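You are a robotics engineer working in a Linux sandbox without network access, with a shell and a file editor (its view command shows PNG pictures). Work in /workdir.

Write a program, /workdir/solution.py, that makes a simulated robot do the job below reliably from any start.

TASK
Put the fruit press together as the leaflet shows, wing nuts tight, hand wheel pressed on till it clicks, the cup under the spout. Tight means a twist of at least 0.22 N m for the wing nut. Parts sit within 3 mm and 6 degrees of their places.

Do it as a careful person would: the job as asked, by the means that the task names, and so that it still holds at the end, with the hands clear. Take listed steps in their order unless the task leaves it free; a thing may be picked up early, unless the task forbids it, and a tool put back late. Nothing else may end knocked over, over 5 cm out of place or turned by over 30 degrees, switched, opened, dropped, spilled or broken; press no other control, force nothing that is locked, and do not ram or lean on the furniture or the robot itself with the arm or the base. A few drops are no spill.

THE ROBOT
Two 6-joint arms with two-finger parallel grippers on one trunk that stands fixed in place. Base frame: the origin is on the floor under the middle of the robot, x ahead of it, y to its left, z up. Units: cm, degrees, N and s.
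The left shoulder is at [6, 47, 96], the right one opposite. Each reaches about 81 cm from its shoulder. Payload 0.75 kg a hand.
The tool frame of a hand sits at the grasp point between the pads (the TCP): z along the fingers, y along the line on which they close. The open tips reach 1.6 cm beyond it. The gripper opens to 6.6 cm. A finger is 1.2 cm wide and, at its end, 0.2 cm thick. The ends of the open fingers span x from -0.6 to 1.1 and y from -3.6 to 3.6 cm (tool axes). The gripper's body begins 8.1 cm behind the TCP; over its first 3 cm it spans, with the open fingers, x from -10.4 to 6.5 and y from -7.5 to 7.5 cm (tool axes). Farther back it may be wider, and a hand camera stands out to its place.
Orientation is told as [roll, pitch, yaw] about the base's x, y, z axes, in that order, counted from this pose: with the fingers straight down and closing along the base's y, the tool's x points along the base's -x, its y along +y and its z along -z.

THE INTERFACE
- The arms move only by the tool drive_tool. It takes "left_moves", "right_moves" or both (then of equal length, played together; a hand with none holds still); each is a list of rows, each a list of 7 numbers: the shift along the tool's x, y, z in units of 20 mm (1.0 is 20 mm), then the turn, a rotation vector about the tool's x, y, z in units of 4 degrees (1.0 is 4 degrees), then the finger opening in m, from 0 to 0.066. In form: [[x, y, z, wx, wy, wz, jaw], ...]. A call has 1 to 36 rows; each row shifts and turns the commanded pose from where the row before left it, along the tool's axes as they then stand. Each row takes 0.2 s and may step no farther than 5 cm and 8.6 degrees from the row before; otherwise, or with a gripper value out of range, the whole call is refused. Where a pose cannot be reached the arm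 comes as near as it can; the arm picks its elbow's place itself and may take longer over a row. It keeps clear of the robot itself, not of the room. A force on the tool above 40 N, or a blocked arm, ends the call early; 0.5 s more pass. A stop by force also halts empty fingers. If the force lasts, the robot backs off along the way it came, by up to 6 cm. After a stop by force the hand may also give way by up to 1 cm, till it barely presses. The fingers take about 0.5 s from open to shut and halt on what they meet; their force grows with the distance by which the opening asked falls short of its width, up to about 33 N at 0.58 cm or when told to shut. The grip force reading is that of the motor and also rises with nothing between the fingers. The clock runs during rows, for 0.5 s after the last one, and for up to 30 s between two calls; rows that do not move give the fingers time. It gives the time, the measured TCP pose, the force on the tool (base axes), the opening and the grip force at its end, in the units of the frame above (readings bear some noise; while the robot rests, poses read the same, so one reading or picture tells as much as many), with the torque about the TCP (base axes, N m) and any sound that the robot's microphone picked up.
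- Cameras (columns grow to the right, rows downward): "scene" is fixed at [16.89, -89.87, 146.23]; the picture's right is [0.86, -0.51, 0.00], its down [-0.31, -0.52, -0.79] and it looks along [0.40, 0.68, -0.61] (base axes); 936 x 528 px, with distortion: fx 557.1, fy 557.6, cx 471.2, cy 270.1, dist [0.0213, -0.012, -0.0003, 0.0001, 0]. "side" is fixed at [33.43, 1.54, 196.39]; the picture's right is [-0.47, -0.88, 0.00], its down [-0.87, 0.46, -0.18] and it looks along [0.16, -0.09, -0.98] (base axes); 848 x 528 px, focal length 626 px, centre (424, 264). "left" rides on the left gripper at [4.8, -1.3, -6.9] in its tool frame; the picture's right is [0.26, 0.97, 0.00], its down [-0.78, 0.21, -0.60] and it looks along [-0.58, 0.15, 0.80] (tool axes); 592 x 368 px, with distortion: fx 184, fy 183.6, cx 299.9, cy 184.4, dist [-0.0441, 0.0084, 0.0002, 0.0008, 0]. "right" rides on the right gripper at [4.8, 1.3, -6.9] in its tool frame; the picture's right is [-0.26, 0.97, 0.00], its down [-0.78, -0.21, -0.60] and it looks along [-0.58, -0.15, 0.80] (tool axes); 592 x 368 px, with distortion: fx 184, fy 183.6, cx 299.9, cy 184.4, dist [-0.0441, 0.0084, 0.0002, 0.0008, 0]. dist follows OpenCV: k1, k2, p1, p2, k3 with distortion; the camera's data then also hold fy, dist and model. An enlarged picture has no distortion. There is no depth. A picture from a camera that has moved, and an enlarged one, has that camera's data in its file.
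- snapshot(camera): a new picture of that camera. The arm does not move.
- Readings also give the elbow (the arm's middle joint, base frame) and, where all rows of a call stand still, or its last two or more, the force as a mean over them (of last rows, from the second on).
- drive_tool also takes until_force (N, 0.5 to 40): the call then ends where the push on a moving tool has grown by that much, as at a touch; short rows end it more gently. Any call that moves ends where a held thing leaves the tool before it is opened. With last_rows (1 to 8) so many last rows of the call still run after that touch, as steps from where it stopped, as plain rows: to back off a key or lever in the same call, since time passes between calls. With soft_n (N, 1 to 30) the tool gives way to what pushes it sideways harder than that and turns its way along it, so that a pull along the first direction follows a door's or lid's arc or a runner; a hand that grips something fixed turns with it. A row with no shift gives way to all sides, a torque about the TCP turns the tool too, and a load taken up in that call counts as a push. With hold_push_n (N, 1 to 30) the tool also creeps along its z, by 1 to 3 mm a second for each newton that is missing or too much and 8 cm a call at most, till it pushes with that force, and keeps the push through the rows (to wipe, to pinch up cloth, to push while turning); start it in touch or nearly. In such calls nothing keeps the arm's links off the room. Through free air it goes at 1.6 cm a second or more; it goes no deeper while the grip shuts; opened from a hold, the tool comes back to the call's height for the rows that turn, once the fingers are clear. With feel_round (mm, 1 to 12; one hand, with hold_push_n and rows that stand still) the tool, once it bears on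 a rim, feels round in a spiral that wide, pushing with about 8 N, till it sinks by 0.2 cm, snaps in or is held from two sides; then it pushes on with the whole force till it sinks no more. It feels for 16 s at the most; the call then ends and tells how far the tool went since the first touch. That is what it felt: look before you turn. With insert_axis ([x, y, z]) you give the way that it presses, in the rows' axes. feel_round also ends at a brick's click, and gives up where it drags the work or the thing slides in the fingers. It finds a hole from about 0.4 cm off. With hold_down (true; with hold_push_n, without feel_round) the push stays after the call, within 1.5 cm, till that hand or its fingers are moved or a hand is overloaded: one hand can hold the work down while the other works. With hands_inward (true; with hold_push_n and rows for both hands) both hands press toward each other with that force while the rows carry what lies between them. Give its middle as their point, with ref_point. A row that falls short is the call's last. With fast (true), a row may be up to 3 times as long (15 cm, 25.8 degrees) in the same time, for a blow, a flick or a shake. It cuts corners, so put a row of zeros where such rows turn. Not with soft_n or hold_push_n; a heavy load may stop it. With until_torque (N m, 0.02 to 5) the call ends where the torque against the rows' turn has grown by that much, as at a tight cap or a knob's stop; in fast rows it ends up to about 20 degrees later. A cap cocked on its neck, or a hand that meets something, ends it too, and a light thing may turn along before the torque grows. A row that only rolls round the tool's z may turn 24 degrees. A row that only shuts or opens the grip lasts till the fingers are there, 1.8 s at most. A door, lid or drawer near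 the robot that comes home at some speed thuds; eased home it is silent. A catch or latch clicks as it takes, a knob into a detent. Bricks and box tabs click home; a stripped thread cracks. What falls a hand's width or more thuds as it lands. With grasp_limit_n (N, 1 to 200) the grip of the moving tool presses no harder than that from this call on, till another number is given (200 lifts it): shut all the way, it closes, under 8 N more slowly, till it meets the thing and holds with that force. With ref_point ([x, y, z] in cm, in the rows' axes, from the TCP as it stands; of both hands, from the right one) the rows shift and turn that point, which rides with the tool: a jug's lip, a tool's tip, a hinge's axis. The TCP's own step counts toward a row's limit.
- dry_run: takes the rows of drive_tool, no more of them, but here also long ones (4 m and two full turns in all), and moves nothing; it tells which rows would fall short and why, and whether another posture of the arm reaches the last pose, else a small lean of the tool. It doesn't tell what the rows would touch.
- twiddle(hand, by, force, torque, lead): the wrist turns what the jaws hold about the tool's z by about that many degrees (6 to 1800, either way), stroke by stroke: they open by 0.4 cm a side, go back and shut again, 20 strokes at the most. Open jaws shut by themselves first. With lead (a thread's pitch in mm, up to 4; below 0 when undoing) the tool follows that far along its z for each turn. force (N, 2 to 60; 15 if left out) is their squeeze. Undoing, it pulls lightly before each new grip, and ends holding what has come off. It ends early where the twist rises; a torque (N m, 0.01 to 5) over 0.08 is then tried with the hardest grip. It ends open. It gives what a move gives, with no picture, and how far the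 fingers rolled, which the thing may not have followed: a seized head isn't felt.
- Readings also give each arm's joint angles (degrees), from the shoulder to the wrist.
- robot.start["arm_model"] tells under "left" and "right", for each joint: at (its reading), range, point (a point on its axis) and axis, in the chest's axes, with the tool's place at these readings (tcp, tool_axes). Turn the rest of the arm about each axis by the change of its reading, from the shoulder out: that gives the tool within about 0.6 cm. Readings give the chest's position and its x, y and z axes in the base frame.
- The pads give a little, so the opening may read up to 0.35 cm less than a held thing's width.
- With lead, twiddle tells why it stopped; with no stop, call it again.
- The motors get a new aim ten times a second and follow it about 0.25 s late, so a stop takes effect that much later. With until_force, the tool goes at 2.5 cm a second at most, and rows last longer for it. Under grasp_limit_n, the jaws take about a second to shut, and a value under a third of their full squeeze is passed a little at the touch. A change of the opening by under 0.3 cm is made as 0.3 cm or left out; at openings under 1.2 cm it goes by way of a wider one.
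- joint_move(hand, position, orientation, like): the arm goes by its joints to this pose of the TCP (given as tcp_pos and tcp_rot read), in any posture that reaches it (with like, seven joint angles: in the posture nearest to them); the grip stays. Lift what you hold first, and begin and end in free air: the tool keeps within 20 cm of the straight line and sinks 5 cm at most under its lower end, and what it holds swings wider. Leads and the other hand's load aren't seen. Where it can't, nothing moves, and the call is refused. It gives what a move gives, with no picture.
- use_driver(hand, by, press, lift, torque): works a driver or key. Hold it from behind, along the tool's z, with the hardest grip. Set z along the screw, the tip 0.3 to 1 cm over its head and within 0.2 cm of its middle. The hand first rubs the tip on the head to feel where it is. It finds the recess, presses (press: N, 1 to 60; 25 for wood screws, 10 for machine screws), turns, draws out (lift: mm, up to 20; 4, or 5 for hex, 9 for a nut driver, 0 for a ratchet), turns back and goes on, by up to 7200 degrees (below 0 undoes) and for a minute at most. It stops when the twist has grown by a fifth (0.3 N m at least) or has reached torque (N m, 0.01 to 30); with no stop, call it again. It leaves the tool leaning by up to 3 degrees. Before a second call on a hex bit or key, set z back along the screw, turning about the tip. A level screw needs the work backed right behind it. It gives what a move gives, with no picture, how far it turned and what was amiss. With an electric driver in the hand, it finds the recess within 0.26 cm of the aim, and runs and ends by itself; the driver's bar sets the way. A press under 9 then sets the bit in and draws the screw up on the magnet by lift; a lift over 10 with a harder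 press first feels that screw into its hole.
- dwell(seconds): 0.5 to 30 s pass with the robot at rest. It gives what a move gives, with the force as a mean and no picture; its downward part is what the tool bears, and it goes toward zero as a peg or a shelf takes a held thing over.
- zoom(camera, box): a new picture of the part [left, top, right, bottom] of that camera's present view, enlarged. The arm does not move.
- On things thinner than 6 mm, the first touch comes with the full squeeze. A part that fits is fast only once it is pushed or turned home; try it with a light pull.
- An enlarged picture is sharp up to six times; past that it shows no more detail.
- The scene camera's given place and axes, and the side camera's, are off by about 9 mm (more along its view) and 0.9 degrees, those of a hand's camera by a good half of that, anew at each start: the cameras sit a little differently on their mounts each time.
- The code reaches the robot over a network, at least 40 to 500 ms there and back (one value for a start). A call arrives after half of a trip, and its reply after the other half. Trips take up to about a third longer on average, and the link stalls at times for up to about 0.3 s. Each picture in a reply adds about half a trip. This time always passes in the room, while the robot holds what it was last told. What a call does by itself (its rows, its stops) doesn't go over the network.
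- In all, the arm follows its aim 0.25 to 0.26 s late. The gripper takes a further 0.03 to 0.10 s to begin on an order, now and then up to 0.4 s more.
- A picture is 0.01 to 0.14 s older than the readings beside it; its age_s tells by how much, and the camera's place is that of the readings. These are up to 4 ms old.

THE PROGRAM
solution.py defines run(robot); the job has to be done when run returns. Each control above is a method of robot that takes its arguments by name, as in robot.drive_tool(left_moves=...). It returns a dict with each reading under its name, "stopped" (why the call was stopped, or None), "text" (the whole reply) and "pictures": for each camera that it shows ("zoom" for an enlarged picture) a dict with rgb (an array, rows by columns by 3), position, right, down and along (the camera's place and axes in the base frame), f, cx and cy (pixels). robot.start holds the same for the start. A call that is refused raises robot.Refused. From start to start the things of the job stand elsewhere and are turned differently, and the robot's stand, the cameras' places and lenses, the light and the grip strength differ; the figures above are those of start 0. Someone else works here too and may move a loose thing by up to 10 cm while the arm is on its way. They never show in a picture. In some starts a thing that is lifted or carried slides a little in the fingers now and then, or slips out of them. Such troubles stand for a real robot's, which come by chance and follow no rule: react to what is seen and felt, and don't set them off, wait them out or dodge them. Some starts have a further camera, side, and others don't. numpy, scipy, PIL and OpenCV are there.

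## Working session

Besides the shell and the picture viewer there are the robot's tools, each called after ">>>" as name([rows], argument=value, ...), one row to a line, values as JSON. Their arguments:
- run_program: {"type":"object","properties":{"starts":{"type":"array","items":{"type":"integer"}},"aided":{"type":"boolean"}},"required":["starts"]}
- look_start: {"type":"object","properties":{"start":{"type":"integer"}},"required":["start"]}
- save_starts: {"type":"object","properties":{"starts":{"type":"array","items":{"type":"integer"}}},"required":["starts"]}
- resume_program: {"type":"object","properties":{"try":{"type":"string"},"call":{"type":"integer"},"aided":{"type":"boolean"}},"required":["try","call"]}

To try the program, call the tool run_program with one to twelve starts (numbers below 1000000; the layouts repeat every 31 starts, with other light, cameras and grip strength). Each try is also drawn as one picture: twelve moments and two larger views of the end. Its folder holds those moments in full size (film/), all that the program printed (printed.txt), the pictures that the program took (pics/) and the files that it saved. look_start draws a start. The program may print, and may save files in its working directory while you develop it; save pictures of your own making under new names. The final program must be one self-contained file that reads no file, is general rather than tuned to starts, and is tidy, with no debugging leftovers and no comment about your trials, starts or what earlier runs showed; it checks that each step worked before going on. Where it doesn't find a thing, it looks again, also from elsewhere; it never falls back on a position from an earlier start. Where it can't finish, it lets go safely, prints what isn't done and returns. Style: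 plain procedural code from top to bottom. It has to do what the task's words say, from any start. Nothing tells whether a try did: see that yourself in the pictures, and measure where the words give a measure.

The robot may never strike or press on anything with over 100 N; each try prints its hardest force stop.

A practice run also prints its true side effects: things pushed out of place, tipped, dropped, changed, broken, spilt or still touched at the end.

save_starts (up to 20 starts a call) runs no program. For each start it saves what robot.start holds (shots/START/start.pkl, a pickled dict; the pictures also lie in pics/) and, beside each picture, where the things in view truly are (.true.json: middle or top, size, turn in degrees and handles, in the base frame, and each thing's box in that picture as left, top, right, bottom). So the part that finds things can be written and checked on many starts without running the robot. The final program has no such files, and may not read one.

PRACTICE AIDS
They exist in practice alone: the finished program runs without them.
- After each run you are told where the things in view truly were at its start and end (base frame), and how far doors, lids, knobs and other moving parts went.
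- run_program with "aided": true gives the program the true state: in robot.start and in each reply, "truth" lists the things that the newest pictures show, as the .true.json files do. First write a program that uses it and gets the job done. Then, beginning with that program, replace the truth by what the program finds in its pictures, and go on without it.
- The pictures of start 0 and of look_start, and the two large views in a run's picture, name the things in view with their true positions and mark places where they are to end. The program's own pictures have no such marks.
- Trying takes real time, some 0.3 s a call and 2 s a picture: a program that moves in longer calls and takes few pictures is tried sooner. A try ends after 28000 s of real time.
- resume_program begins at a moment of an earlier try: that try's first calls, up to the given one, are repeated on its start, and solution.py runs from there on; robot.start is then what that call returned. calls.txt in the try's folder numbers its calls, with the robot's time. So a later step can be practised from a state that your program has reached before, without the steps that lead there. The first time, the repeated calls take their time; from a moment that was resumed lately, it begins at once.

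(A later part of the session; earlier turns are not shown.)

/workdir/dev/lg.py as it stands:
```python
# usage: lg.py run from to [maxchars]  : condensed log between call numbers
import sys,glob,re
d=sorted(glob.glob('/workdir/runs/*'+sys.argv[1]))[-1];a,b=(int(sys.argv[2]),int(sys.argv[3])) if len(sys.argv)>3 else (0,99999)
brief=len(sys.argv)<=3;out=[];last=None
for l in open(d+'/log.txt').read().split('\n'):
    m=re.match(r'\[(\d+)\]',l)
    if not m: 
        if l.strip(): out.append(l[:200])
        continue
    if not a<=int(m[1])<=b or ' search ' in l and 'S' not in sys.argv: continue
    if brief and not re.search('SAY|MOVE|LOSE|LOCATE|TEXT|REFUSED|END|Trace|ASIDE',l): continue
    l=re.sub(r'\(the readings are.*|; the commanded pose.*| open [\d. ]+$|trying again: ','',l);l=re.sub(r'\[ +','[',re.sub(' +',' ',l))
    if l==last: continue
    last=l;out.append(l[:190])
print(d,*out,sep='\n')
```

```bash
cd /workdir/dev; cat harness.py; cat load.py
```

```text
# development harness: logging, overlays, checkpoints
from load import load
load(globals())
import pickle,time,os,sys,glob,traceback,builtins
np.set_printoptions(precision=2,suppress=True,linewidth=200)
G=globals();DEV=Record(n=0,pic=0,t0=time.time(),log=None,views=[],save=True,truth={},reply=None)
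def log(*a):
    if DEV.log is None: DEV.log=open('log.txt','a')
    builtins.print(f'[{DEV.n}]',*[np.round(x,2) if isinstance(x,(float,np.floating,np.ndarray)) else x for x in a],file=DEV.log,flush=True)
NAMED={k:v for k,v in G.items() if isinstance(v,Record) and hasattr(v,'planes')}
NAMED['NO_WAY']=NO_WAY
class P_(pickle.Pickler):
    def persistent_id(s,o):
        if isinstance(o,Record):
            for k,v in NAMED.items():
                if o is v: return k
        if isinstance(o,Proxy): return 'robot'
        if isinstance(o,Record) and hasattr(o,'take'): return 'move'
class U_(pickle.Unpickler):
    def persistent_load(s,k): return NAMED.get(k)
    def find_class(s,m,n): return Record if n in('Record','SimpleNamespace') else super().find_class(m,n)
def checkpoint(label,extra=None):
    with open(f'ck_{DEV.n}.pkl','wb') as f: P_(f).dump((vars(world),DEV.n,extra))
    log('== CHECKPOINT',label,f'real {time.time()-DEV.t0:.0f} cpu {time.process_time():.0f} mem {__import__("resource").getrusage(0).ru_maxrss//1000}')
def restore(path,robot=None):
    w,DEV.n,extra=U_(open(path,'rb')).load();vars(world).update(w);world.robot=robot;[vars(a).setdefault('bias',np.zeros(6)) for a in world.arms];return extra
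class Proxy:
    def __init__(s,r): s._r=r;s.start=r.start;s.Refused=r.Refused
    def __getattr__(s,k):
        def f(**a):
            try: r=getattr(s._r,k)(**a)
            except s._r.Refused as e: log('REFUSED',k,str(e)[:200]);raise
            DEV.n+=1;DEV.reply=r
            if 'truth' in r and k in('zoom','snapshot'): DEV.truth=r['truth']
            if k not in('zoom','snapshot'):
                h=a.get('hand') or ('left' if 'left_moves' in a else 'right')
                builtins.print(DEV.n,round(r['t'],1),'<'.join(f.name for f in traceback.extract_stack()[-3:-10:-1] if f.name not in('w','<lambda>','drive','follow','<listcomp>'))[:50],h[0],r[h+'_tcp_pos'],r[h+'_tcp_rot'],'F',r[h+'_ft_force'],r[h+'_ft_torque'],r[h+'_finger_gap'],r['stopped'] or '',file=open('readings.txt','a'))
            head='\n'.join(l for l in r['text'].split('\n') if not l.startswith(('t:','left_','right_','chest','left joints allow','right joints allow','stops so far')))
            if k not in('zoom','snapshot') and (r['stopped'] or head.strip()): log('TEXT',k,r['stopped'],head[:400].replace('\n',' | '))
            return r
        return f
DEV.verbose=False
_mv=make_view
def make_view(camera,picture):
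    flush();v=_mv(camera,picture);v.rgb=picture['rgb'];v.n=DEV.n;v.things=[];DEV.views.append(v);return v
def draw(v,things,scale=1):
    im=v.rgb.copy() if scale==1 else cv2.resize(v.rgb,None,fx=scale,fy=scale,interpolation=cv2.INTER_CUBIC)
    for t in things:
        P,D=visible_marks(t,v.camera,v.lens,v.stance,600)
        uv=project(v.lens,apply(inverse(place(v.camera,v.stance)),P))
        for u in (uv+0.5)*scale-0.5: cv2.circle(im,(int(u[0]*16),int(u[1]*16)),10,(255,0,255),-1,cv2.LINE_AA,4)
    return im
def flush():
    DEV.views.clear()
_measure=measure
def measure(thing,view):
    f=_measure(thing,view)
    if f and DEV.fits: log('  fit',view.camera.name,f'f{view.lens.f[0]:.0f}',thing.kind.name if thing.kind else 'fingers',f.count,f'q{f.quality:.2f} s{f.surprise:.1f}',f.nudge)
    return f
DEV.fits=False
_fit=fit
def fit(thing,view,*a):
    r=_fit(thing,view,*a)
    if DEV.save and hasattr(view,'rgb') and DEV.fits:
        view.things.append(thing);os.makedirs('ov',exist_ok=True)
        cv2.imwrite(f'ov/{view.n}.jpg',draw(view,view.things)[...,::-1],[1,88])
    return r
def gname(g): return f"{round(np.degrees(np.arccos(np.clip(-g.T[2,2],-1,1))))}{'w' if g.width>2.7 else ''}{'^' if g.T[2,0]>0.01 else ''}"
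def inventory():
    for t in world.things: log(' ',t.kind.name,place(t)[:3,3],round(heading(place(t)[:,0])),'seated'*t.seated)
def guarded(f,robot):
    try: f(Proxy(robot))
    except Exception: log(traceback.format_exc());print(traceback.format_exc()[-600:])
    log(f'END real {time.time()-DEV.t0:.0f} cpu {time.process_time():.0f}')
_fb=find_base
def find_base(views):
    with open('views.pkl','wb') as f: P_(f).dump((vars(world),DEV.n,views))
    _fb(views)
_search=search
def search(kind,views,area=WORK_AREA,ways=(0,)):
    t0=time.process_time();R=_search(kind,views,area,ways)
    if kind is not BASE: log(' search',kind.name,len(views),'|'.join(f'{T[0,3]:.1f},{T[1,3]:.1f},{T[2,3]:.1f} {heading(T[:,0]):.0f} s{q:.2f}' for T,q in R[:2]),f'{time.process_time()-t0:.1f}s')
    return R
_fit2=fit
def fit(thing,view,*a):
    r=_fit2(thing,view,*a)
    if r is False and DEV.bad and hasattr(view,'rgb') and thing.kind:
        os.makedirs('bad',exist_ok=True);f=DEV.last;n=f'bad/{view.n}_{view.camera.name}_{thing.kind.name}'
        log('  misfit',view.camera.name,thing.kind.name,f.count,f'q{f.quality:.2f} s{f.surprise:.1f}',f.nudge)
        x,P=world.x,world.P;believe(f);cv2.imwrite(n+'.jpg',draw(view,[thing])[...,::-1],[1,85]);world.x,world.P=x,P
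    return r
DEV.bad=True
_measure2=measure
def measure(thing,view):
    DEV.last=_measure2(thing,view);return DEV.last
import glob,os
os.environ.setdefault('OMP_NUM_THREADS','1')
def load(g,upto='z'):
    for f in sorted(glob.glob('/workdir/dev/src/*.py')):
        if os.path.basename(f)[0]<=upto: exec(compile(open(f).read(),f,'exec'),g)
```

```bash
cd /workdir/dev; echo "STOP=7" > cfg.py; cp -r src src_v9
```

```text
(no output)
```

>>> run_program(starts=[193,224,205,236,172,181,171,168,167,155,186], aided=true)

```text
start 193: the program ran to its end; ended at 507 s after 278 calls; force stops 0; side effects: none; picture: runs/053_start193/film.png
truly, at the start (base frame, cm): oak stave middle [59.5, 48.8, 79.3], turned -88.0 degrees; oak stave middle [59.7, 43.6, 79.3], turned -88.0 degrees; oak stave middle [59.9, 38.4, 79.3], turned -88.0 degrees; oak stave middle [60.1, 33.2, 79.3], turned -88.0 degrees; oak stave middle [60.3, 28.0, 79.3], turned -88.0 degrees; oak stave middle [59.2, -15.3, 79.3], turned -87.0 degrees; oak stave middle [59.5, -20.5, 79.3], turned -87.0 degrees; oak stave middle [59.8, -25.7, 79.3], turned -87.0 degrees; oak stave middle [60.2, -30.9, 79.3], turned -87.0 degrees; oak stave middle [60.5, -36.0, 79.3], turned -87.0 degrees; post sleeve middle [44.7, 16.5, 77.0], turned -101.0 degrees; post sleeve middle [62.2, -41.5, 77.0], turned -171.0 degrees; strainer disc middle [49.1, 54.4, 75.5], turned 4.0 degrees; basket hoop middle [74.1, -28.8, 74.7], turned -2.0 degrees; press yoke middle [74.6, 27.0, 79.3], turned -113.0 degrees; enamel juice cup middle [50.5, -5.1, 75.9], turned -40.0 degrees
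truly, at the end (base frame, cm): oak stave middle [70.4, 6.8, 84.1], turned -72.0 degrees; oak stave middle [68.3, 9.5, 84.1], turned -36.0 degrees; oak stave middle [70.3, 3.3, 84.1], turned -108.0 degrees; oak stave middle [60.0, 33.2, 79.3], turned -87.0 degrees; oak stave middle [68.3, 0.5, 84.1], turned -146.0 degrees; oak stave middle [59.2, -15.3, 79.3], turned -87.0 degrees; oak stave middle [59.5, -20.5, 79.3], turned -87.0 degrees; oak stave middle [59.8, -25.7, 79.3], turned -87.0 degrees; oak stave middle [60.2, -30.9, 79.3], turned -87.0 degrees; oak stave middle [60.5, -36.0, 79.3], turned -87.0 degrees; post sleeve middle [44.7, 16.5, 77.0], turned -101.0 degrees; post sleeve middle [62.2, -41.5, 77.0], turned -171.0 degrees; strainer disc middle [65.1, 4.9, 81.1], turned -16.0 degrees; basket hoop middle [74.1, -28.8, 74.7], turned -2.0 degrees; press yoke middle [74.6, 27.0, 79.3], turned -113.0 degrees; enamel juice cup middle [50.5, -5.1, 75.9], turned -40.0 degrees

start 224: the program ran to its end; ended at 860 s after 529 calls; force stops 0; side effects: none; picture: runs/053_start224/film.png
truly, at the start (base frame, cm): oak stave middle [59.5, 48.8, 79.3], turned -88.0 degrees; oak stave middle [59.7, 43.6, 79.3], turned -88.0 degrees; oak stave middle [59.9, 38.4, 79.3], turned -88.0 degrees; oak stave middle [60.1, 33.2, 79.3], turned -88.0 degrees; oak stave middle [60.3, 28.0, 79.3], turned -88.0 degrees; oak stave middle [59.2, -15.3, 79.3], turned -87.0 degrees; oak stave middle [59.5, -20.5, 79.3], turned -87.0 degrees; oak stave middle [59.8, -25.7, 79.3], turned -87.0 degrees; oak stave middle [60.2, -30.9, 79.3], turned -87.0 degrees; oak stave middle [60.5, -36.0, 79.3], turned -87.0 degrees; post sleeve middle [44.7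, 16.5, 77.0], turned -101.0 degrees; post sleeve middle [62.2, -41.5, 77.0], turned -171.0 degrees; strainer disc middle [49.1, 54.4, 75.5], turned 4.0 degrees; basket hoop middle [74.1, -28.8, 74.7], turned -2.0 degrees; press yoke middle [74.6, 27.0, 79.3], turned -113.0 degrees; enamel juice cup middle [50.5, -5.1, 75.9], turned -40.0 degrees
truly, at the end (base frame, cm): oak stave middle [70.4, 6.8, 84.1], turned -72.0 degrees; oak stave middle [68.3, 9.5, 84.1], turned -36.0 degrees; oak stave middle [70.3, 3.3, 84.1], turned -108.0 degrees; oak stave middle [59.7, 33.2, 79.3], turned -85.0 degrees; oak stave middle [68.2, 0.5, 84.1], turned -144.0 degrees; oak stave middle [59.2, -15.3, 79.3], turned -87.0 degrees; oak stave middle [59.5, -20.5, 79.3], turned -87.0 degrees; oak stave middle [59.8, -25.7, 79.3], turned -87.0 degrees; oak stave middle [60.2, -30.9, 79.3], turned -87.0 degrees; oak stave middle [60.5, -36.0, 79.3], turned -87.0 degrees; post sleeve middle [44.7, 16.5, 77.0], turned -101.0 degrees; post sleeve middle [62.2, -41.5, 77.0], turned -171.0 degrees; strainer disc middle [65.1, 4.9, 81.1], turned -21.0 degrees; basket hoop middle [74.1, -28.8, 74.7], turned -2.0 degrees; press yoke middle [74.6, 27.0, 79.3], turned -113.0 degrees; enamel juice cup middle [50.5, -5.1, 75.9], turned -40.0 degrees
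trying again: the stave did not go in
trying again: the stave did not go in

start 205: the program ran to its end; ended at 1419 s after 763 calls; force stops 0; side effects: none; picture: runs/053_start205/film.png
truly, at the start (base frame, cm): oak stave middle [56.8, 38.5, 79.3], turned -90.0 degrees; oak stave middle [56.8, 33.3, 79.3], turned -90.0 degrees; oak stave middle [56.7, 28.1, 79.3], turned -90.0 degrees; oak stave middle [56.7, 22.9, 79.3], turned -90.0 degrees; oak stave middle [56.7, 17.7, 79.3], turned -90.0 degrees; oak stave middle [59.7, -24.2, 79.3], turned -93.0 degrees; oak stave middle [59.4, -29.4, 79.3], turned -93.0 degrees; oak stave middle [59.1, -34.5, 79.3], turned -93.0 degrees; oak stave middle [58.9, -39.7, 79.3], turned -93.0 degrees; oak stave middle [58.6, -44.9, 79.3], turned -93.0 degrees; post sleeve middle [59.6, 8.2, 77.0], turned 91.0 degrees; post sleeve middle [60.6, -12.8, 77.0], turned -161.0 degrees; strainer disc middle [44.2, 35.2, 75.5], turned -57.0 degrees; basket hoop middle [75.8, -27.0, 74.7], turned -153.0 degrees; press yoke middle [74.1, 12.7, 79.3], turned 71.0 degrees; enamel juice cup middle [49.5, 5.0, 75.9], turned 110.0 degrees
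truly, at the end (base frame, cm): oak stave middle [70.3, -1.8, 84.1], turned -108.0 degrees; oak stave middle [68.3, 4.6, 84.1], turned -36.0 degrees; oak stave middle [56.7, 27.8, 79.3], turned -89.0 degrees; oak stave middle [56.7, 22.9, 79.3], turned -89.0 degrees; oak stave middle [56.7, 17.7, 79.3], turned -89.0 degrees; oak stave middle [70.3, 1.7, 84.1], turned -72.0 degrees; oak stave middle [59.4, -29.3, 79.3], turned -94.0 degrees; oak stave middle [59.0, -34.5, 79.3], turned -94.0 degrees; oak stave middle [68.3, -4.6, 84.1], turned -144.0 degrees; oak stave middle [77.3, -44.4, 78.5], turned -101.0 degrees; post sleeve middle [47.7, 37.6, 77.0], turned -40.0 degrees; post sleeve middle [60.6, -12.8, 77.0], turned -161.0 degrees; strainer disc middle [65.0, -0.2, 81.1], turned -129.0 degrees; basket hoop middle [75.8, -27.0, 74.7], turned -153.0 degrees; press yoke middle [74.1, 12.7, 79.3], turned 71.0 degrees; enamel juice cup middle [71.9, 43.4, 75.9], turned 156.0 degrees
trying again: the stave did not go in
trying again: the stave did not go in
trying again: the stave did not go in

start 236: the program ran to its end; ended at 2296 s after 1038 calls; force stops 0; side effects: none; picture: runs/053_start236/film.png
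truly, at the start (base frame, cm): oak stave middle [56.8, 38.5, 79.3], turned -90.0 degrees; oak stave middle [56.8, 33.3, 79.3], turned -90.0 degrees; oak stave middle [56.7, 28.1, 79.3], turned -90.0 degrees; oak stave middle [56.7, 22.9, 79.3], turned -90.0 degrees; oak stave middle [56.7, 17.7, 79.3], turned -90.0 degrees; oak stave middle [59.7, -24.2, 79.3], turned -93.0 degrees; oak stave middle [59.4, -29.4, 79.3], turned -93.0 degrees; oak stave middle [59.1, -34.5, 79.3], turned -93.0 degrees; oak stave middle [58.9, -39.7, 79.3], turned -93.0 degrees; oak stave middle [58.6, -44.9, 79.3], turned -93.0 degrees; post sleeve middle [59.6, 8.2, 77.0], turned 91.0 degrees; post sleeve middle [60.6, -12.8, 77.0], turned -161.0 degrees; strainer disc middle [44.2, 35.2, 75.5], turned -57.0 degrees; basket hoop middle [75.8, -27.0, 74.7], turned -153.0 degrees; press yoke middle [74.1, 12.7, 79.3], turned 71.0 degrees; enamel juice cup middle [49.5, 5.0, 75.9], turned 110.0 degrees
truly, at the end (base frame, cm): oak stave middle [66.0, 0.1, 83.1], turned -107.0 degrees; oak stave middle [70.3, -1.8, 84.1], turned -108.0 degrees; oak stave middle [68.3, 4.5, 84.1], turned -36.0 degrees; oak stave middle [56.6, 22.9, 79.3], turned -90.0 degrees; oak stave middle [56.6, 17.7, 79.3], turned -90.0 degrees; oak stave middle [70.3, 1.7, 84.1], turned -72.0 degrees; oak stave middle [59.4, -29.4, 79.3], turned -93.0 degrees; oak stave middle [59.1, -34.5, 79.3], turned -93.0 degrees; oak stave middle [58.8, -39.7, 79.3], turned -93.0 degrees; oak stave middle [68.3, -4.6, 84.1], turned -144.0 degrees; post sleeve middle [47.7, 29.8, 77.0], turned -46.0 degrees; post sleeve middle [60.6, -12.8, 77.0], turned -161.0 degrees; strainer disc middle [65.1, 0.0, 81.1], turned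 -136.0 degrees; basket hoop middle [75.8, -27.0, 74.7], turned -153.0 degrees; press yoke middle [74.1, 12.7, 79.3], turned 71.0 degrees; enamel juice cup middle [71.7, 43.7, 75.9], turned 149.0 degrees
trying again: the stave is not where it was put
trying again: the stave did not go in
trying again: the stave did not go in
trying again: the fingers missed the stave
trying again: the fingers missed the stave
trying again: the stave is not where it was

start 172: the program ran to its end; ended at 594 s after 267 calls; force stops 0; side effects: none; picture: runs/053_start172/film.png
truly, at the start (base frame, cm): oak stave middle [58.5, 48.7, 79.3], turned -80.0 degrees; oak stave middle [59.3, 43.6, 79.3], turned -80.0 degrees; oak stave middle [60.2, 38.5, 79.3], turned -80.0 degrees; oak stave middle [61.0, 33.3, 79.3], turned -80.0 degrees; oak stave middle [61.9, 28.2, 79.3], turned -80.0 degrees; oak stave middle [55.9, -18.6, 79.3], turned -89.0 degrees; oak stave middle [56.0, -23.8, 79.3], turned -89.0 degrees; oak stave middle [56.1, -29.0, 79.3], turned -89.0 degrees; oak stave middle [56.2, -34.2, 79.3], turned -89.0 degrees; oak stave middle [56.3, -39.4, 79.3], turned -89.0 degrees; post sleeve middle [52.6, 15.1, 77.0], turned -49.0 degrees; post sleeve middle [50.9, -2.2, 77.0], turned -150.0 degrees; strainer disc middle [47.2, 44.5, 75.5], turned 168.0 degrees; basket hoop middle [69.5, -36.8, 74.7], turned 175.0 degrees; press yoke middle [72.8, 30.4, 79.3], turned -92.0 degrees; enamel juice cup middle [43.9, 19.5, 75.9], turned -113.0 degrees
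truly, at the end (base frame, cm): oak stave middle [65.5, 6.8, 84.1], turned -72.0 degrees; oak stave middle [63.4, 0.3, 84.1], turned -144.0 degrees; oak stave middle [65.3, 3.3, 84.1], turned -108.0 degrees; oak stave middle [60.7, 33.3, 79.3], turned -81.0 degrees; oak stave middle [63.2, 9.5, 84.1], turned -36.0 degrees; oak stave middle [55.9, -18.6, 79.3], turned -89.0 degrees; oak stave middle [56.0, -23.8, 79.3], turned -89.0 degrees; oak stave middle [56.1, -29.0, 79.3], turned -89.0 degrees; oak stave middle [56.2, -34.2, 79.3], turned -89.0 degrees; oak stave middle [56.3, -39.4, 79.3], turned -89.0 degrees; post sleeve middle [52.6, 15.1, 77.0], turned -49.0 degrees; post sleeve middle [50.9, -2.2, 77.0], turned -150.0 degrees; strainer disc middle [60.1, 4.9, 81.1], turned 135.0 degrees; basket hoop middle [69.5, -36.8, 74.7], turned 175.0 degrees; press yoke middle [72.8, 30.4, 79.3], turned -92.0 degrees; enamel juice cup middle [43.9, 19.5, 75.9], turned -113.0 degrees

start 181: the program ran to its end; ended at 560 s after 294 calls; force stops 0; side effects: none; picture: runs/053_start181/film.png
truly, at the start (base frame, cm): oak stave middle [53.3, 36.8, 79.3], turned -91.0 degrees; oak stave middle [53.2, 31.6, 79.3], turned -91.0 degrees; oak stave middle [53.1, 26.4, 79.3], turned -91.0 degrees; oak stave middle [53.0, 21.2, 79.3], turned -91.0 degrees; oak stave middle [52.8, 16.0, 79.3], turned -91.0 degrees; oak stave middle [55.6, -24.0, 79.3], turned -97.0 degrees; oak stave middle [54.9, -29.2, 79.3], turned -97.0 degrees; oak stave middle [54.3, -34.3, 79.3], turned -97.0 degrees; oak stave middle [53.6, -39.5, 79.3], turned -97.0 degrees; oak stave middle [53.0, -44.6, 79.3], turned -97.0 degrees; post sleeve middle [45.1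, 21.9, 77.0], turned -61.0 degrees; post sleeve middle [71.6, -42.9, 77.0], turned -66.0 degrees; strainer disc middle [41.3, 13.6, 75.5], turned 1.0 degrees; basket hoop middle [69.0, -30.4, 74.7], turned -88.0 degrees; press yoke middle [68.5, 12.4, 79.3], turned 74.0 degrees; enamel juice cup middle [38.9, -0.9, 75.9], turned -56.0 degrees
truly, at the end (base frame, cm): oak stave middle [53.3, 36.8, 79.3], turned -91.0 degrees; oak stave middle [53.2, 31.6, 79.3], turned -91.0 degrees; oak stave middle [53.1, 26.4, 79.3], turned -91.0 degrees; oak stave middle [53.0, 21.2, 79.3], turned -91.0 degrees; oak stave middle [52.8, 16.0, 79.3], turned -91.0 degrees; oak stave middle [63.3, -9.5, 84.1], turned -144.0 degrees; oak stave middle [54.6, -29.1, 79.3], turned -96.0 degrees; oak stave middle [65.3, -3.3, 84.1], turned -72.0 degrees; oak stave middle [63.3, -0.5, 84.1], turned -36.0 degrees; oak stave middle [65.3, -6.7, 84.1], turned -108.0 degrees; post sleeve middle [45.1, 21.9, 77.0], turned -61.0 degrees; post sleeve middle [71.6, -42.9, 77.0], turned -66.0 degrees; strainer disc middle [60.2, -4.9, 81.1], turned -42.0 degrees; basket hoop middle [69.0, -30.4, 74.7], turned -88.0 degrees; press yoke middle [68.5, 12.4, 79.3], turned 74.0 degrees; enamel juice cup middle [38.9, -0.9, 75.9], turned -56.0 degrees
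trying again: the strainer sits askew

start 171: the program ran to its end; ended at 659 s after 334 calls; force stops 0; side effects: none; picture: runs/053_start171/film.png
truly, at the start (base frame, cm): oak stave middle [47.6, 34.3, 79.3], turned -93.0 degrees; oak stave middle [47.3, 29.1, 79.3], turned -93.0 degrees; oak stave middle [47.0, 23.9, 79.3], turned -93.0 degrees; oak stave middle [46.7, 18.7, 79.3], turned -93.0 degrees; oak stave middle [46.4, 13.5, 79.3], turned -93.0 degrees; oak stave middle [38.5, -13.8, 79.3], turned -75.0 degrees; oak stave middle [39.9, -18.8, 79.3], turned -75.0 degrees; oak stave middle [41.3, -23.8, 79.3], turned -75.0 degrees; oak stave middle [42.7, -28.8, 79.3], turned -75.0 degrees; oak stave middle [44.0, -33.8, 79.3], turned -75.0 degrees; post sleeve middle [30.5, 14.0, 77.0], turned 2.0 degrees; post sleeve middle [37.7, 4.9, 77.0], turned -51.0 degrees; strainer disc middle [39.0, 48.3, 75.5], turned 95.0 degrees; basket hoop middle [71.1, -33.1, 74.7], turned 135.0 degrees; press yoke middle [58.1, 21.0, 79.3], turned -89.0 degrees; enamel juice cup middle [37.6, 22.9, 75.9], turned -4.0 degrees
truly, at the end (base frame, cm): oak stave middle [47.3, 34.3, 79.3], turned -93.0 degrees; oak stave middle [47.1, 29.1, 79.3], turned -93.0 degrees; oak stave middle [53.3, -9.5, 84.1], turned -144.0 degrees; oak stave middle [46.5, 18.8, 79.3], turned -93.0 degrees; oak stave middle [46.6, 13.6, 79.3], turned -93.0 degrees; oak stave middle [37.5, -14.1, 79.3], turned -73.0 degrees; oak stave middle [55.3, -6.7, 84.1], turned 71.0 degrees; oak stave middle [55.4, -3.2, 84.1], turned -72.0 degrees; oak stave middle [53.3, -0.5, 84.1], turned -36.0 degrees; post sleeve middle [30.5, 14.0, 77.0], turned 2.0 degrees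; post sleeve middle [37.7, 4.9, 77.0], turned -51.0 degrees; strainer disc middle [50.2, -5.1, 81.1], turned 77.0 degrees; basket hoop middle [71.1, -33.1, 74.7], turned 135.0 degrees; press yoke middle [58.1, 21.0, 79.3], turned -89.0 degrees; enamel juice cup middle [37.6, 22.9, 75.9], turned -4.0 degrees; wing nut middle [36.7, 44.4, 74.8], turned 99.0 degrees
trying again: the nut has shifted

start 168: the program ran to its end; ended at 647 s after 370 calls; force stops 0; side effects: none; picture: runs/053_start168/film.png
truly, at the start (base frame, cm): oak stave middle [50.5, 38.6, 79.3], turned -89.0 degrees; oak stave middle [50.6, 33.4, 79.3], turned -89.0 degrees; oak stave middle [50.7, 28.2, 79.3], turned -89.0 degrees; oak stave middle [50.8, 23.0, 79.3], turned -89.0 degrees; oak stave middle [50.9, 17.8, 79.3], turned -89.0 degrees; oak stave middle [50.5, -23.7, 79.3], turned -99.0 degrees; oak stave middle [49.7, -28.9, 79.3], turned -99.0 degrees; oak stave middle [49.0, -34.0, 79.3], turned -99.0 degrees; oak stave middle [48.2, -39.2, 79.3], turned -99.0 degrees; oak stave middle [47.4, -44.3, 79.3], turned -99.0 degrees; post sleeve middle [43.6, 19.7, 77.0], turned 179.0 degrees; post sleeve middle [67.1, -6.5, 77.0], turned -78.0 degrees; strainer disc middle [43.3, 50.2, 75.5], turned -15.0 degrees; basket hoop middle [65.9, -30.0, 74.7], turned 9.0 degrees; press yoke middle [64.6, 30.3, 79.3], turned -99.0 degrees; enamel juice cup middle [65.8, 8.0, 75.9], turned -140.0 degrees
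truly, at the end (base frame, cm): oak stave middle [60.3, -1.8, 84.1], turned -109.0 degrees; oak stave middle [50.6, 33.4, 79.3], turned -89.0 degrees; oak stave middle [50.7, 28.2, 79.3], turned -89.0 degrees; oak stave middle [50.8, 23.0, 79.3], turned -89.0 degrees; oak stave middle [50.9, 17.8, 79.3], turned -89.0 degrees; oak stave middle [50.4, -23.7, 79.3], turned -100.0 degrees; oak stave middle [49.5, -28.8, 79.3], turned -100.0 degrees; oak stave middle [60.3, 1.7, 84.1], turned -72.0 degrees; oak stave middle [58.4, -4.6, 84.1], turned -144.0 degrees; oak stave middle [58.3, 4.5, 84.1], turned -36.0 degrees; post sleeve middle [43.6, 19.7, 77.0], turned 179.0 degrees; post sleeve middle [40.0, 12.2, 77.0], turned -82.0 degrees; strainer disc middle [55.0, -0.2, 81.1], turned -19.0 degrees; basket hoop middle [65.9, -30.0, 74.7], turned 9.0 degrees; press yoke middle [64.6, 30.3, 79.3], turned -99.0 degrees; enamel juice cup middle [39.4, -12.1, 75.9], turned -179.0 degrees
trying again: the strainer is not where it was

start 167: the program ran to its end; ended at 555 s after 305 calls; force stops 0; side effects: none; picture: runs/053_start167/film.png
truly, at the start (base frame, cm): oak stave middle [39.9, 22.2, 79.3], turned -80.0 degrees; oak stave middle [40.8, 17.1, 79.3], turned -80.0 degrees; oak stave middle [41.7, 12.0, 79.3], turned -80.0 degrees; oak stave middle [42.6, 6.8, 79.3], turned -80.0 degrees; oak stave middle [43.5, 1.7, 79.3], turned -80.0 degrees; oak stave middle [55.0, -29.2, 79.3], turned -104.0 degrees; oak stave middle [53.8, -34.2, 79.3], turned -104.0 degrees; oak stave middle [52.5, -39.3, 79.3], turned -104.0 degrees; oak stave middle [51.2, -44.3, 79.3], turned -104.0 degrees; oak stave middle [49.9, -49.3, 79.3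], turned -104.0 degrees; post sleeve middle [67.3, -9.7, 77.0], turned 135.0 degrees; post sleeve middle [47.2, -19.0, 77.0], turned 97.0 degrees; strainer disc middle [43.4, 45.6, 75.5], turned 18.0 degrees; basket hoop middle [73.6, -47.1, 74.7], turned -129.0 degrees; press yoke middle [62.9, 16.7, 79.3], turned 81.0 degrees; enamel juice cup middle [39.3, -25.6, 75.9], turned 74.0 degrees
truly, at the end (base frame, cm): oak stave middle [39.8, 22.2, 79.3], turned -80.0 degrees; oak stave middle [40.7, 17.1, 79.3], turned -80.0 degrees; oak stave middle [41.6, 12.0, 79.3], turned -80.0 degrees; oak stave middle [58.3, -5.4, 84.1], turned -36.0 degrees; oak stave middle [60.3, -11.8, 84.1], turned -108.0 degrees; oak stave middle [58.3, -14.6, 84.1], turned -145.0 degrees; oak stave middle [53.6, -34.2, 79.3], turned -104.0 degrees; oak stave middle [52.3, -39.2, 79.3], turned -104.0 degrees; oak stave middle [51.1, -44.3, 79.3], turned -104.0 degrees; oak stave middle [60.3, -8.3, 84.1], turned -72.0 degrees; post sleeve middle [69.5, -36.2, 77.0], turned 142.0 degrees; post sleeve middle [47.2, -19.0, 77.0], turned 97.0 degrees; strainer disc middle [55.0, -10.1, 81.1], turned -86.0 degrees; basket hoop middle [73.6, -47.1, 74.7], turned -129.0 degrees; press yoke middle [62.9, 16.7, 79.3], turned 81.0 degrees; enamel juice cup middle [39.3, -25.6, 75.9], turned 74.0 degrees

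start 155: the program ran to its end; ended at 729 s after 402 calls; force stops 0; side effects: none; picture: runs/053_start155/film.png
truly, at the start (base frame, cm): oak stave middle [60.4, 29.7, 79.3], turned -106.0 degrees; oak stave middle [58.9, 24.7, 79.3], turned -106.0 degrees; oak stave middle [57.5, 19.8, 79.3], turned -106.0 degrees; oak stave middle [56.0, 14.8, 79.3], turned -106.0 degrees; oak stave middle [54.5, 9.8, 79.3], turned -106.0 degrees; oak stave middle [56.0, -29.6, 79.3], turned -90.0 degrees; oak stave middle [56.0, -34.8, 79.3], turned -90.0 degrees; oak stave middle [56.0, -40.0, 79.3], turned -90.0 degrees; oak stave middle [56.0, -45.2, 79.3], turned -90.0 degrees; oak stave middle [56.0, -50.4, 79.3], turned -90.0 degrees; post sleeve middle [46.7, 27.0, 77.0], turned 155.0 degrees; post sleeve middle [39.0, -11.0, 77.0], turned 52.0 degrees; strainer disc middle [41.0, 35.9, 75.5], turned 28.0 degrees; basket hoop middle [77.0, -40.5, 74.7], turned 85.0 degrees; press yoke middle [72.1, 25.0, 79.3], turned 94.0 degrees; enamel juice cup middle [41.2, 4.8, 75.9], turned -101.0 degrees
truly, at the end (base frame, cm): oak stave middle [60.4, 29.7, 79.3], turned -106.0 degrees; oak stave middle [58.9, 24.7, 79.3], turned -106.0 degrees; oak stave middle [57.5, 19.8, 79.3], turned -106.0 degrees; oak stave middle [56.0, 14.8, 79.3], turned -106.0 degrees; oak stave middle [54.5, 9.8, 79.3], turned -106.0 degrees; oak stave middle [63.3, -5.4, 84.1], turned -34.0 degrees; oak stave middle [63.3, -14.5, 84.1], turned -144.0 degrees; oak stave middle [65.3, -8.2, 84.1], turned -72.0 degrees; oak stave middle [65.3, -11.7, 84.1], turned -108.0 degrees; oak stave middle [55.9, -50.3, 79.3], turned -89.0 degrees; post sleeve middle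 [46.7, 27.0, 77.0], turned 155.0 degrees; post sleeve middle [39.0, -11.0, 77.0], turned 52.0 degrees; strainer disc middle [60.1, -10.0, 81.1], turned -105.0 degrees; basket hoop middle [77.0, -40.5, 74.7], turned 85.0 degrees; press yoke middle [72.1, 25.0, 79.3], turned 94.0 degrees; enamel juice cup middle [41.2, 4.8, 75.9], turned -101.0 degrees

start 186: the program ran to its end; ended at 1185 s after 582 calls; force stops 0; side effects: none; picture: runs/053_start186/film.png
truly, at the start (base frame, cm): oak stave middle [60.4, 29.7, 79.3], turned -106.0 degrees; oak stave middle [58.9, 24.7, 79.3], turned -106.0 degrees; oak stave middle [57.5, 19.7, 79.3], turned -106.0 degrees; oak stave middle [56.0, 14.7, 79.3], turned -106.0 degrees; oak stave middle [54.5, 9.8, 79.3], turned -106.0 degrees; oak stave middle [56.0, -29.6, 79.3], turned -90.0 degrees; oak stave middle [56.0, -34.8, 79.3], turned -90.0 degrees; oak stave middle [56.0, -40.0, 79.3], turned -90.0 degrees; oak stave middle [56.0, -45.2, 79.3], turned -90.0 degrees; oak stave middle [56.0, -50.4, 79.3], turned -90.0 degrees; post sleeve middle [46.7, 27.0, 77.0], turned 155.0 degrees; post sleeve middle [39.0, -11.0, 77.0], turned 52.0 degrees; strainer disc middle [41.0, 35.9, 75.5], turned 27.0 degrees; basket hoop middle [76.9, -40.5, 74.7], turned 85.0 degrees; press yoke middle [72.1, 25.0, 79.3], turned 94.0 degrees; enamel juice cup middle [41.2, 4.8, 75.9], turned -101.0 degrees
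truly, at the end (base frame, cm): oak stave middle [60.4, 29.7, 79.3], turned -106.0 degrees; oak stave middle [58.9, 24.7, 79.3], turned -106.0 degrees; oak stave middle [57.5, 19.7, 79.3], turned -106.0 degrees; oak stave middle [56.0, 14.7, 79.3], turned -106.0 degrees; oak stave middle [54.5, 9.8, 79.3], turned -106.0 degrees; oak stave middle [65.3, -11.7, 84.1], turned -108.0 degrees; oak stave middle [63.3, -5.5, 84.1], turned -36.0 degrees; oak stave middle [63.3, -14.6, 84.1], turned -144.0 degrees; oak stave middle [65.3, -8.3, 84.1], turned -72.0 degrees; oak stave middle [55.7, -50.4, 79.3], turned -86.0 degrees; post sleeve middle [46.7, 27.0, 77.0], turned 155.0 degrees; post sleeve middle [39.0, -11.0, 77.0], turned 52.0 degrees; strainer disc middle [60.1, -10.0, 81.1], turned -45.0 degrees; basket hoop middle [76.9, -40.5, 74.7], turned 85.0 degrees; press yoke middle [72.1, 25.0, 79.3], turned 94.0 degrees; enamel juice cup middle [41.2, 4.8, 75.9], turned -101.0 degrees
trying again: the arm met something on its way
trying again: the arm met something on its way
trying again: the fingers missed the nut
```

```bash
cd /workdir/dev; for s in 205 236; do echo "=== $s"; python lg.py 053_start$s | cut -c1-220 | head -150; done
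```

```text
=== 205
/workdir/runs/053_start205
[51] MOVE cup left 24w cost 5.9 [50.13 5.1 ] relay [72.16 44. ] askew [0. 0.] gc 0.5
[78] MOVE strainer left 58^ cost 8.0 [44.49 35.46] direct askew [0. 0.1] gc 1.3
[116] MOVE stave left 58w cost 24.4 [57.08 28.4 ] direct askew [17. 18.4] gc 2.5
[183] TEXT drive_tool None left hand out of reach, approached as far as the arm can: row 7 (row 7: joint 2 at its end (1 is at the shoulder); short by 0.3 cm and 0.0 degrees)
[216] SAY the stave did not go in
[216] PUT ASIDE
[237] MOVE sleeve left 24^ cost 11.1 [60.04 8.59] relay [48.03 38. ] askew [0. 0.] gc 0.5
[270] MOVE stave left 58w cost 25.7 [57.1 38.8] direct askew [17. 18.4] gc 3.7
[316] SHOVE MOVE right [2.92 -0.89 -0. ]
[333] MOVE stave right 58w cost 25.4 [60.29 -24.09] direct askew [17. 18.4] gc 2.5
[437] TEXT drive_tool None right hand out of reach, approached as far as the arm can: row 6 (row 6: joint 2 at its end (1 is at the shoulder); short by 0.3 cm and 0.0 degrees)
[438] SAY the stave did not go in
[438] PUT ASIDE
[460] MOVE stave right 58w cost 26.7 [59.28 -44.86] direct askew [17. 18.4] gc 3.7
[567] SAY the stave did not go in
[567] PUT ASIDE
[583] MOVE stave right 58w cost 30.4 [60.35 -24.06] direct askew [17. 18.4] gc 2.5
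[629] SHOVE MOVE left [2.41 1.41 -0. ]
[645] MOVE stave left 50 cost 13.7 [57.09 33.6 ] direct askew [7. 12.1] gc 3.6
[695] SHOVE MOVE left [1.1 1.94 -0. ]
[711] MOVE stave right 58 cost 13.9 [59.53 -39.67] direct askew [7. 12.1] gc 2.3
[763] END real 2068 cpu 176
=== 236
/workdir/runs/053_start236
[55] MOVE cup left 24w cost 5.9 [50.22 4.9 ] relay [72.26 44. ] askew [0. 0.] gc 0.5
[82] MOVE strainer left 58^ cost 8.2 [44.77 35.15] direct askew [0. 0.1] gc 1.3
[122] MOVE stave left 58w cost 24.5 [57.39 38.44] direct askew [17. 18.3] gc 2.5
[241] LOSE stave [70.85 -1.71 80.54]
[241] SAY the stave is not where it was put
[246] TEXT drive_tool None left hand out of reach, approached as far as the arm can: row 11 (row 11: the arm can't take that pose from this posture; short by 1.6 cm and 5.0 degrees)
[353] PEER LOCATE stave True [34.24 -57.84 74.5 ]
[353] LOCATE stave True [34.24 -57.84 74.5 ]
[353] MOVE stave left 58w cost 24.8 [57.3 28.04] direct askew [17. 18.3] gc 2.5
[459] SAY the stave did not go in
[459] PUT ASIDE
[483] MOVE sleeve left 24^ cost 11.0 [60.14 8.15] relay [48.1 30. ] askew [0. 0.] gc 0.5
[517] MOVE stave left 58w cost 26.3 [57.1 27.98] direct askew [17. 18.3] gc 3.7
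[630] SAY the stave did not go in
[630] PUT ASIDE
[661] MOVE stave left 58w cost 29.6 [57.34 33.24] direct askew [17. 18.3] gc 2.5
[727] SHOVE MOVE right [3.01 -1.62 -0. ]
[744] MOVE stave right 58w cost 26.0 [34.06 -57.81] direct askew [17. 18.4] gc 3.7
[760] LOSE stave [33.69 -57.18 74.5 ]
[760] SAY the fingers missed the stave
[768] LOCATE stave True [38.62 -39.41 75.4 ]
[768] MOVE stave right 58w cost 28.8 [60.41 -24.25] direct askew [19.1 18.1] gc 2.5
[830] SHOVE MOVE left [2.84 0.98 -0. ]
[849] MOVE stave left 50 cost 13.9 [57.19 27.93] direct askew [7. 12.1] gc 3.6
[888] MOVE stave right 58 cost 12.8 [40.64 -38.35] direct askew [7. 12.] gc 2.3
[903] LOSE stave [40.42 -38.17 75.47]
[903] SAY the fingers missed the stave
[927] LOCATE stave True [45.08 -27.69 74. ]
[927] MOVE stave right 58 cost 13.8 [45.08 -27.69] direct askew [7. 12.] gc 3.8
[933] LOSE stave [45.09 -27.65 74. ]
[933] SAY the stave is not where it was
[997] LOCATE stave True [56.77 24.69 75.4 ]
[997] MOVE stave right 58 cost 14.8 [59.36 -45.03] direct askew [7. 12.] gc 3.8
[1038] END real 3126 cpu 334
```

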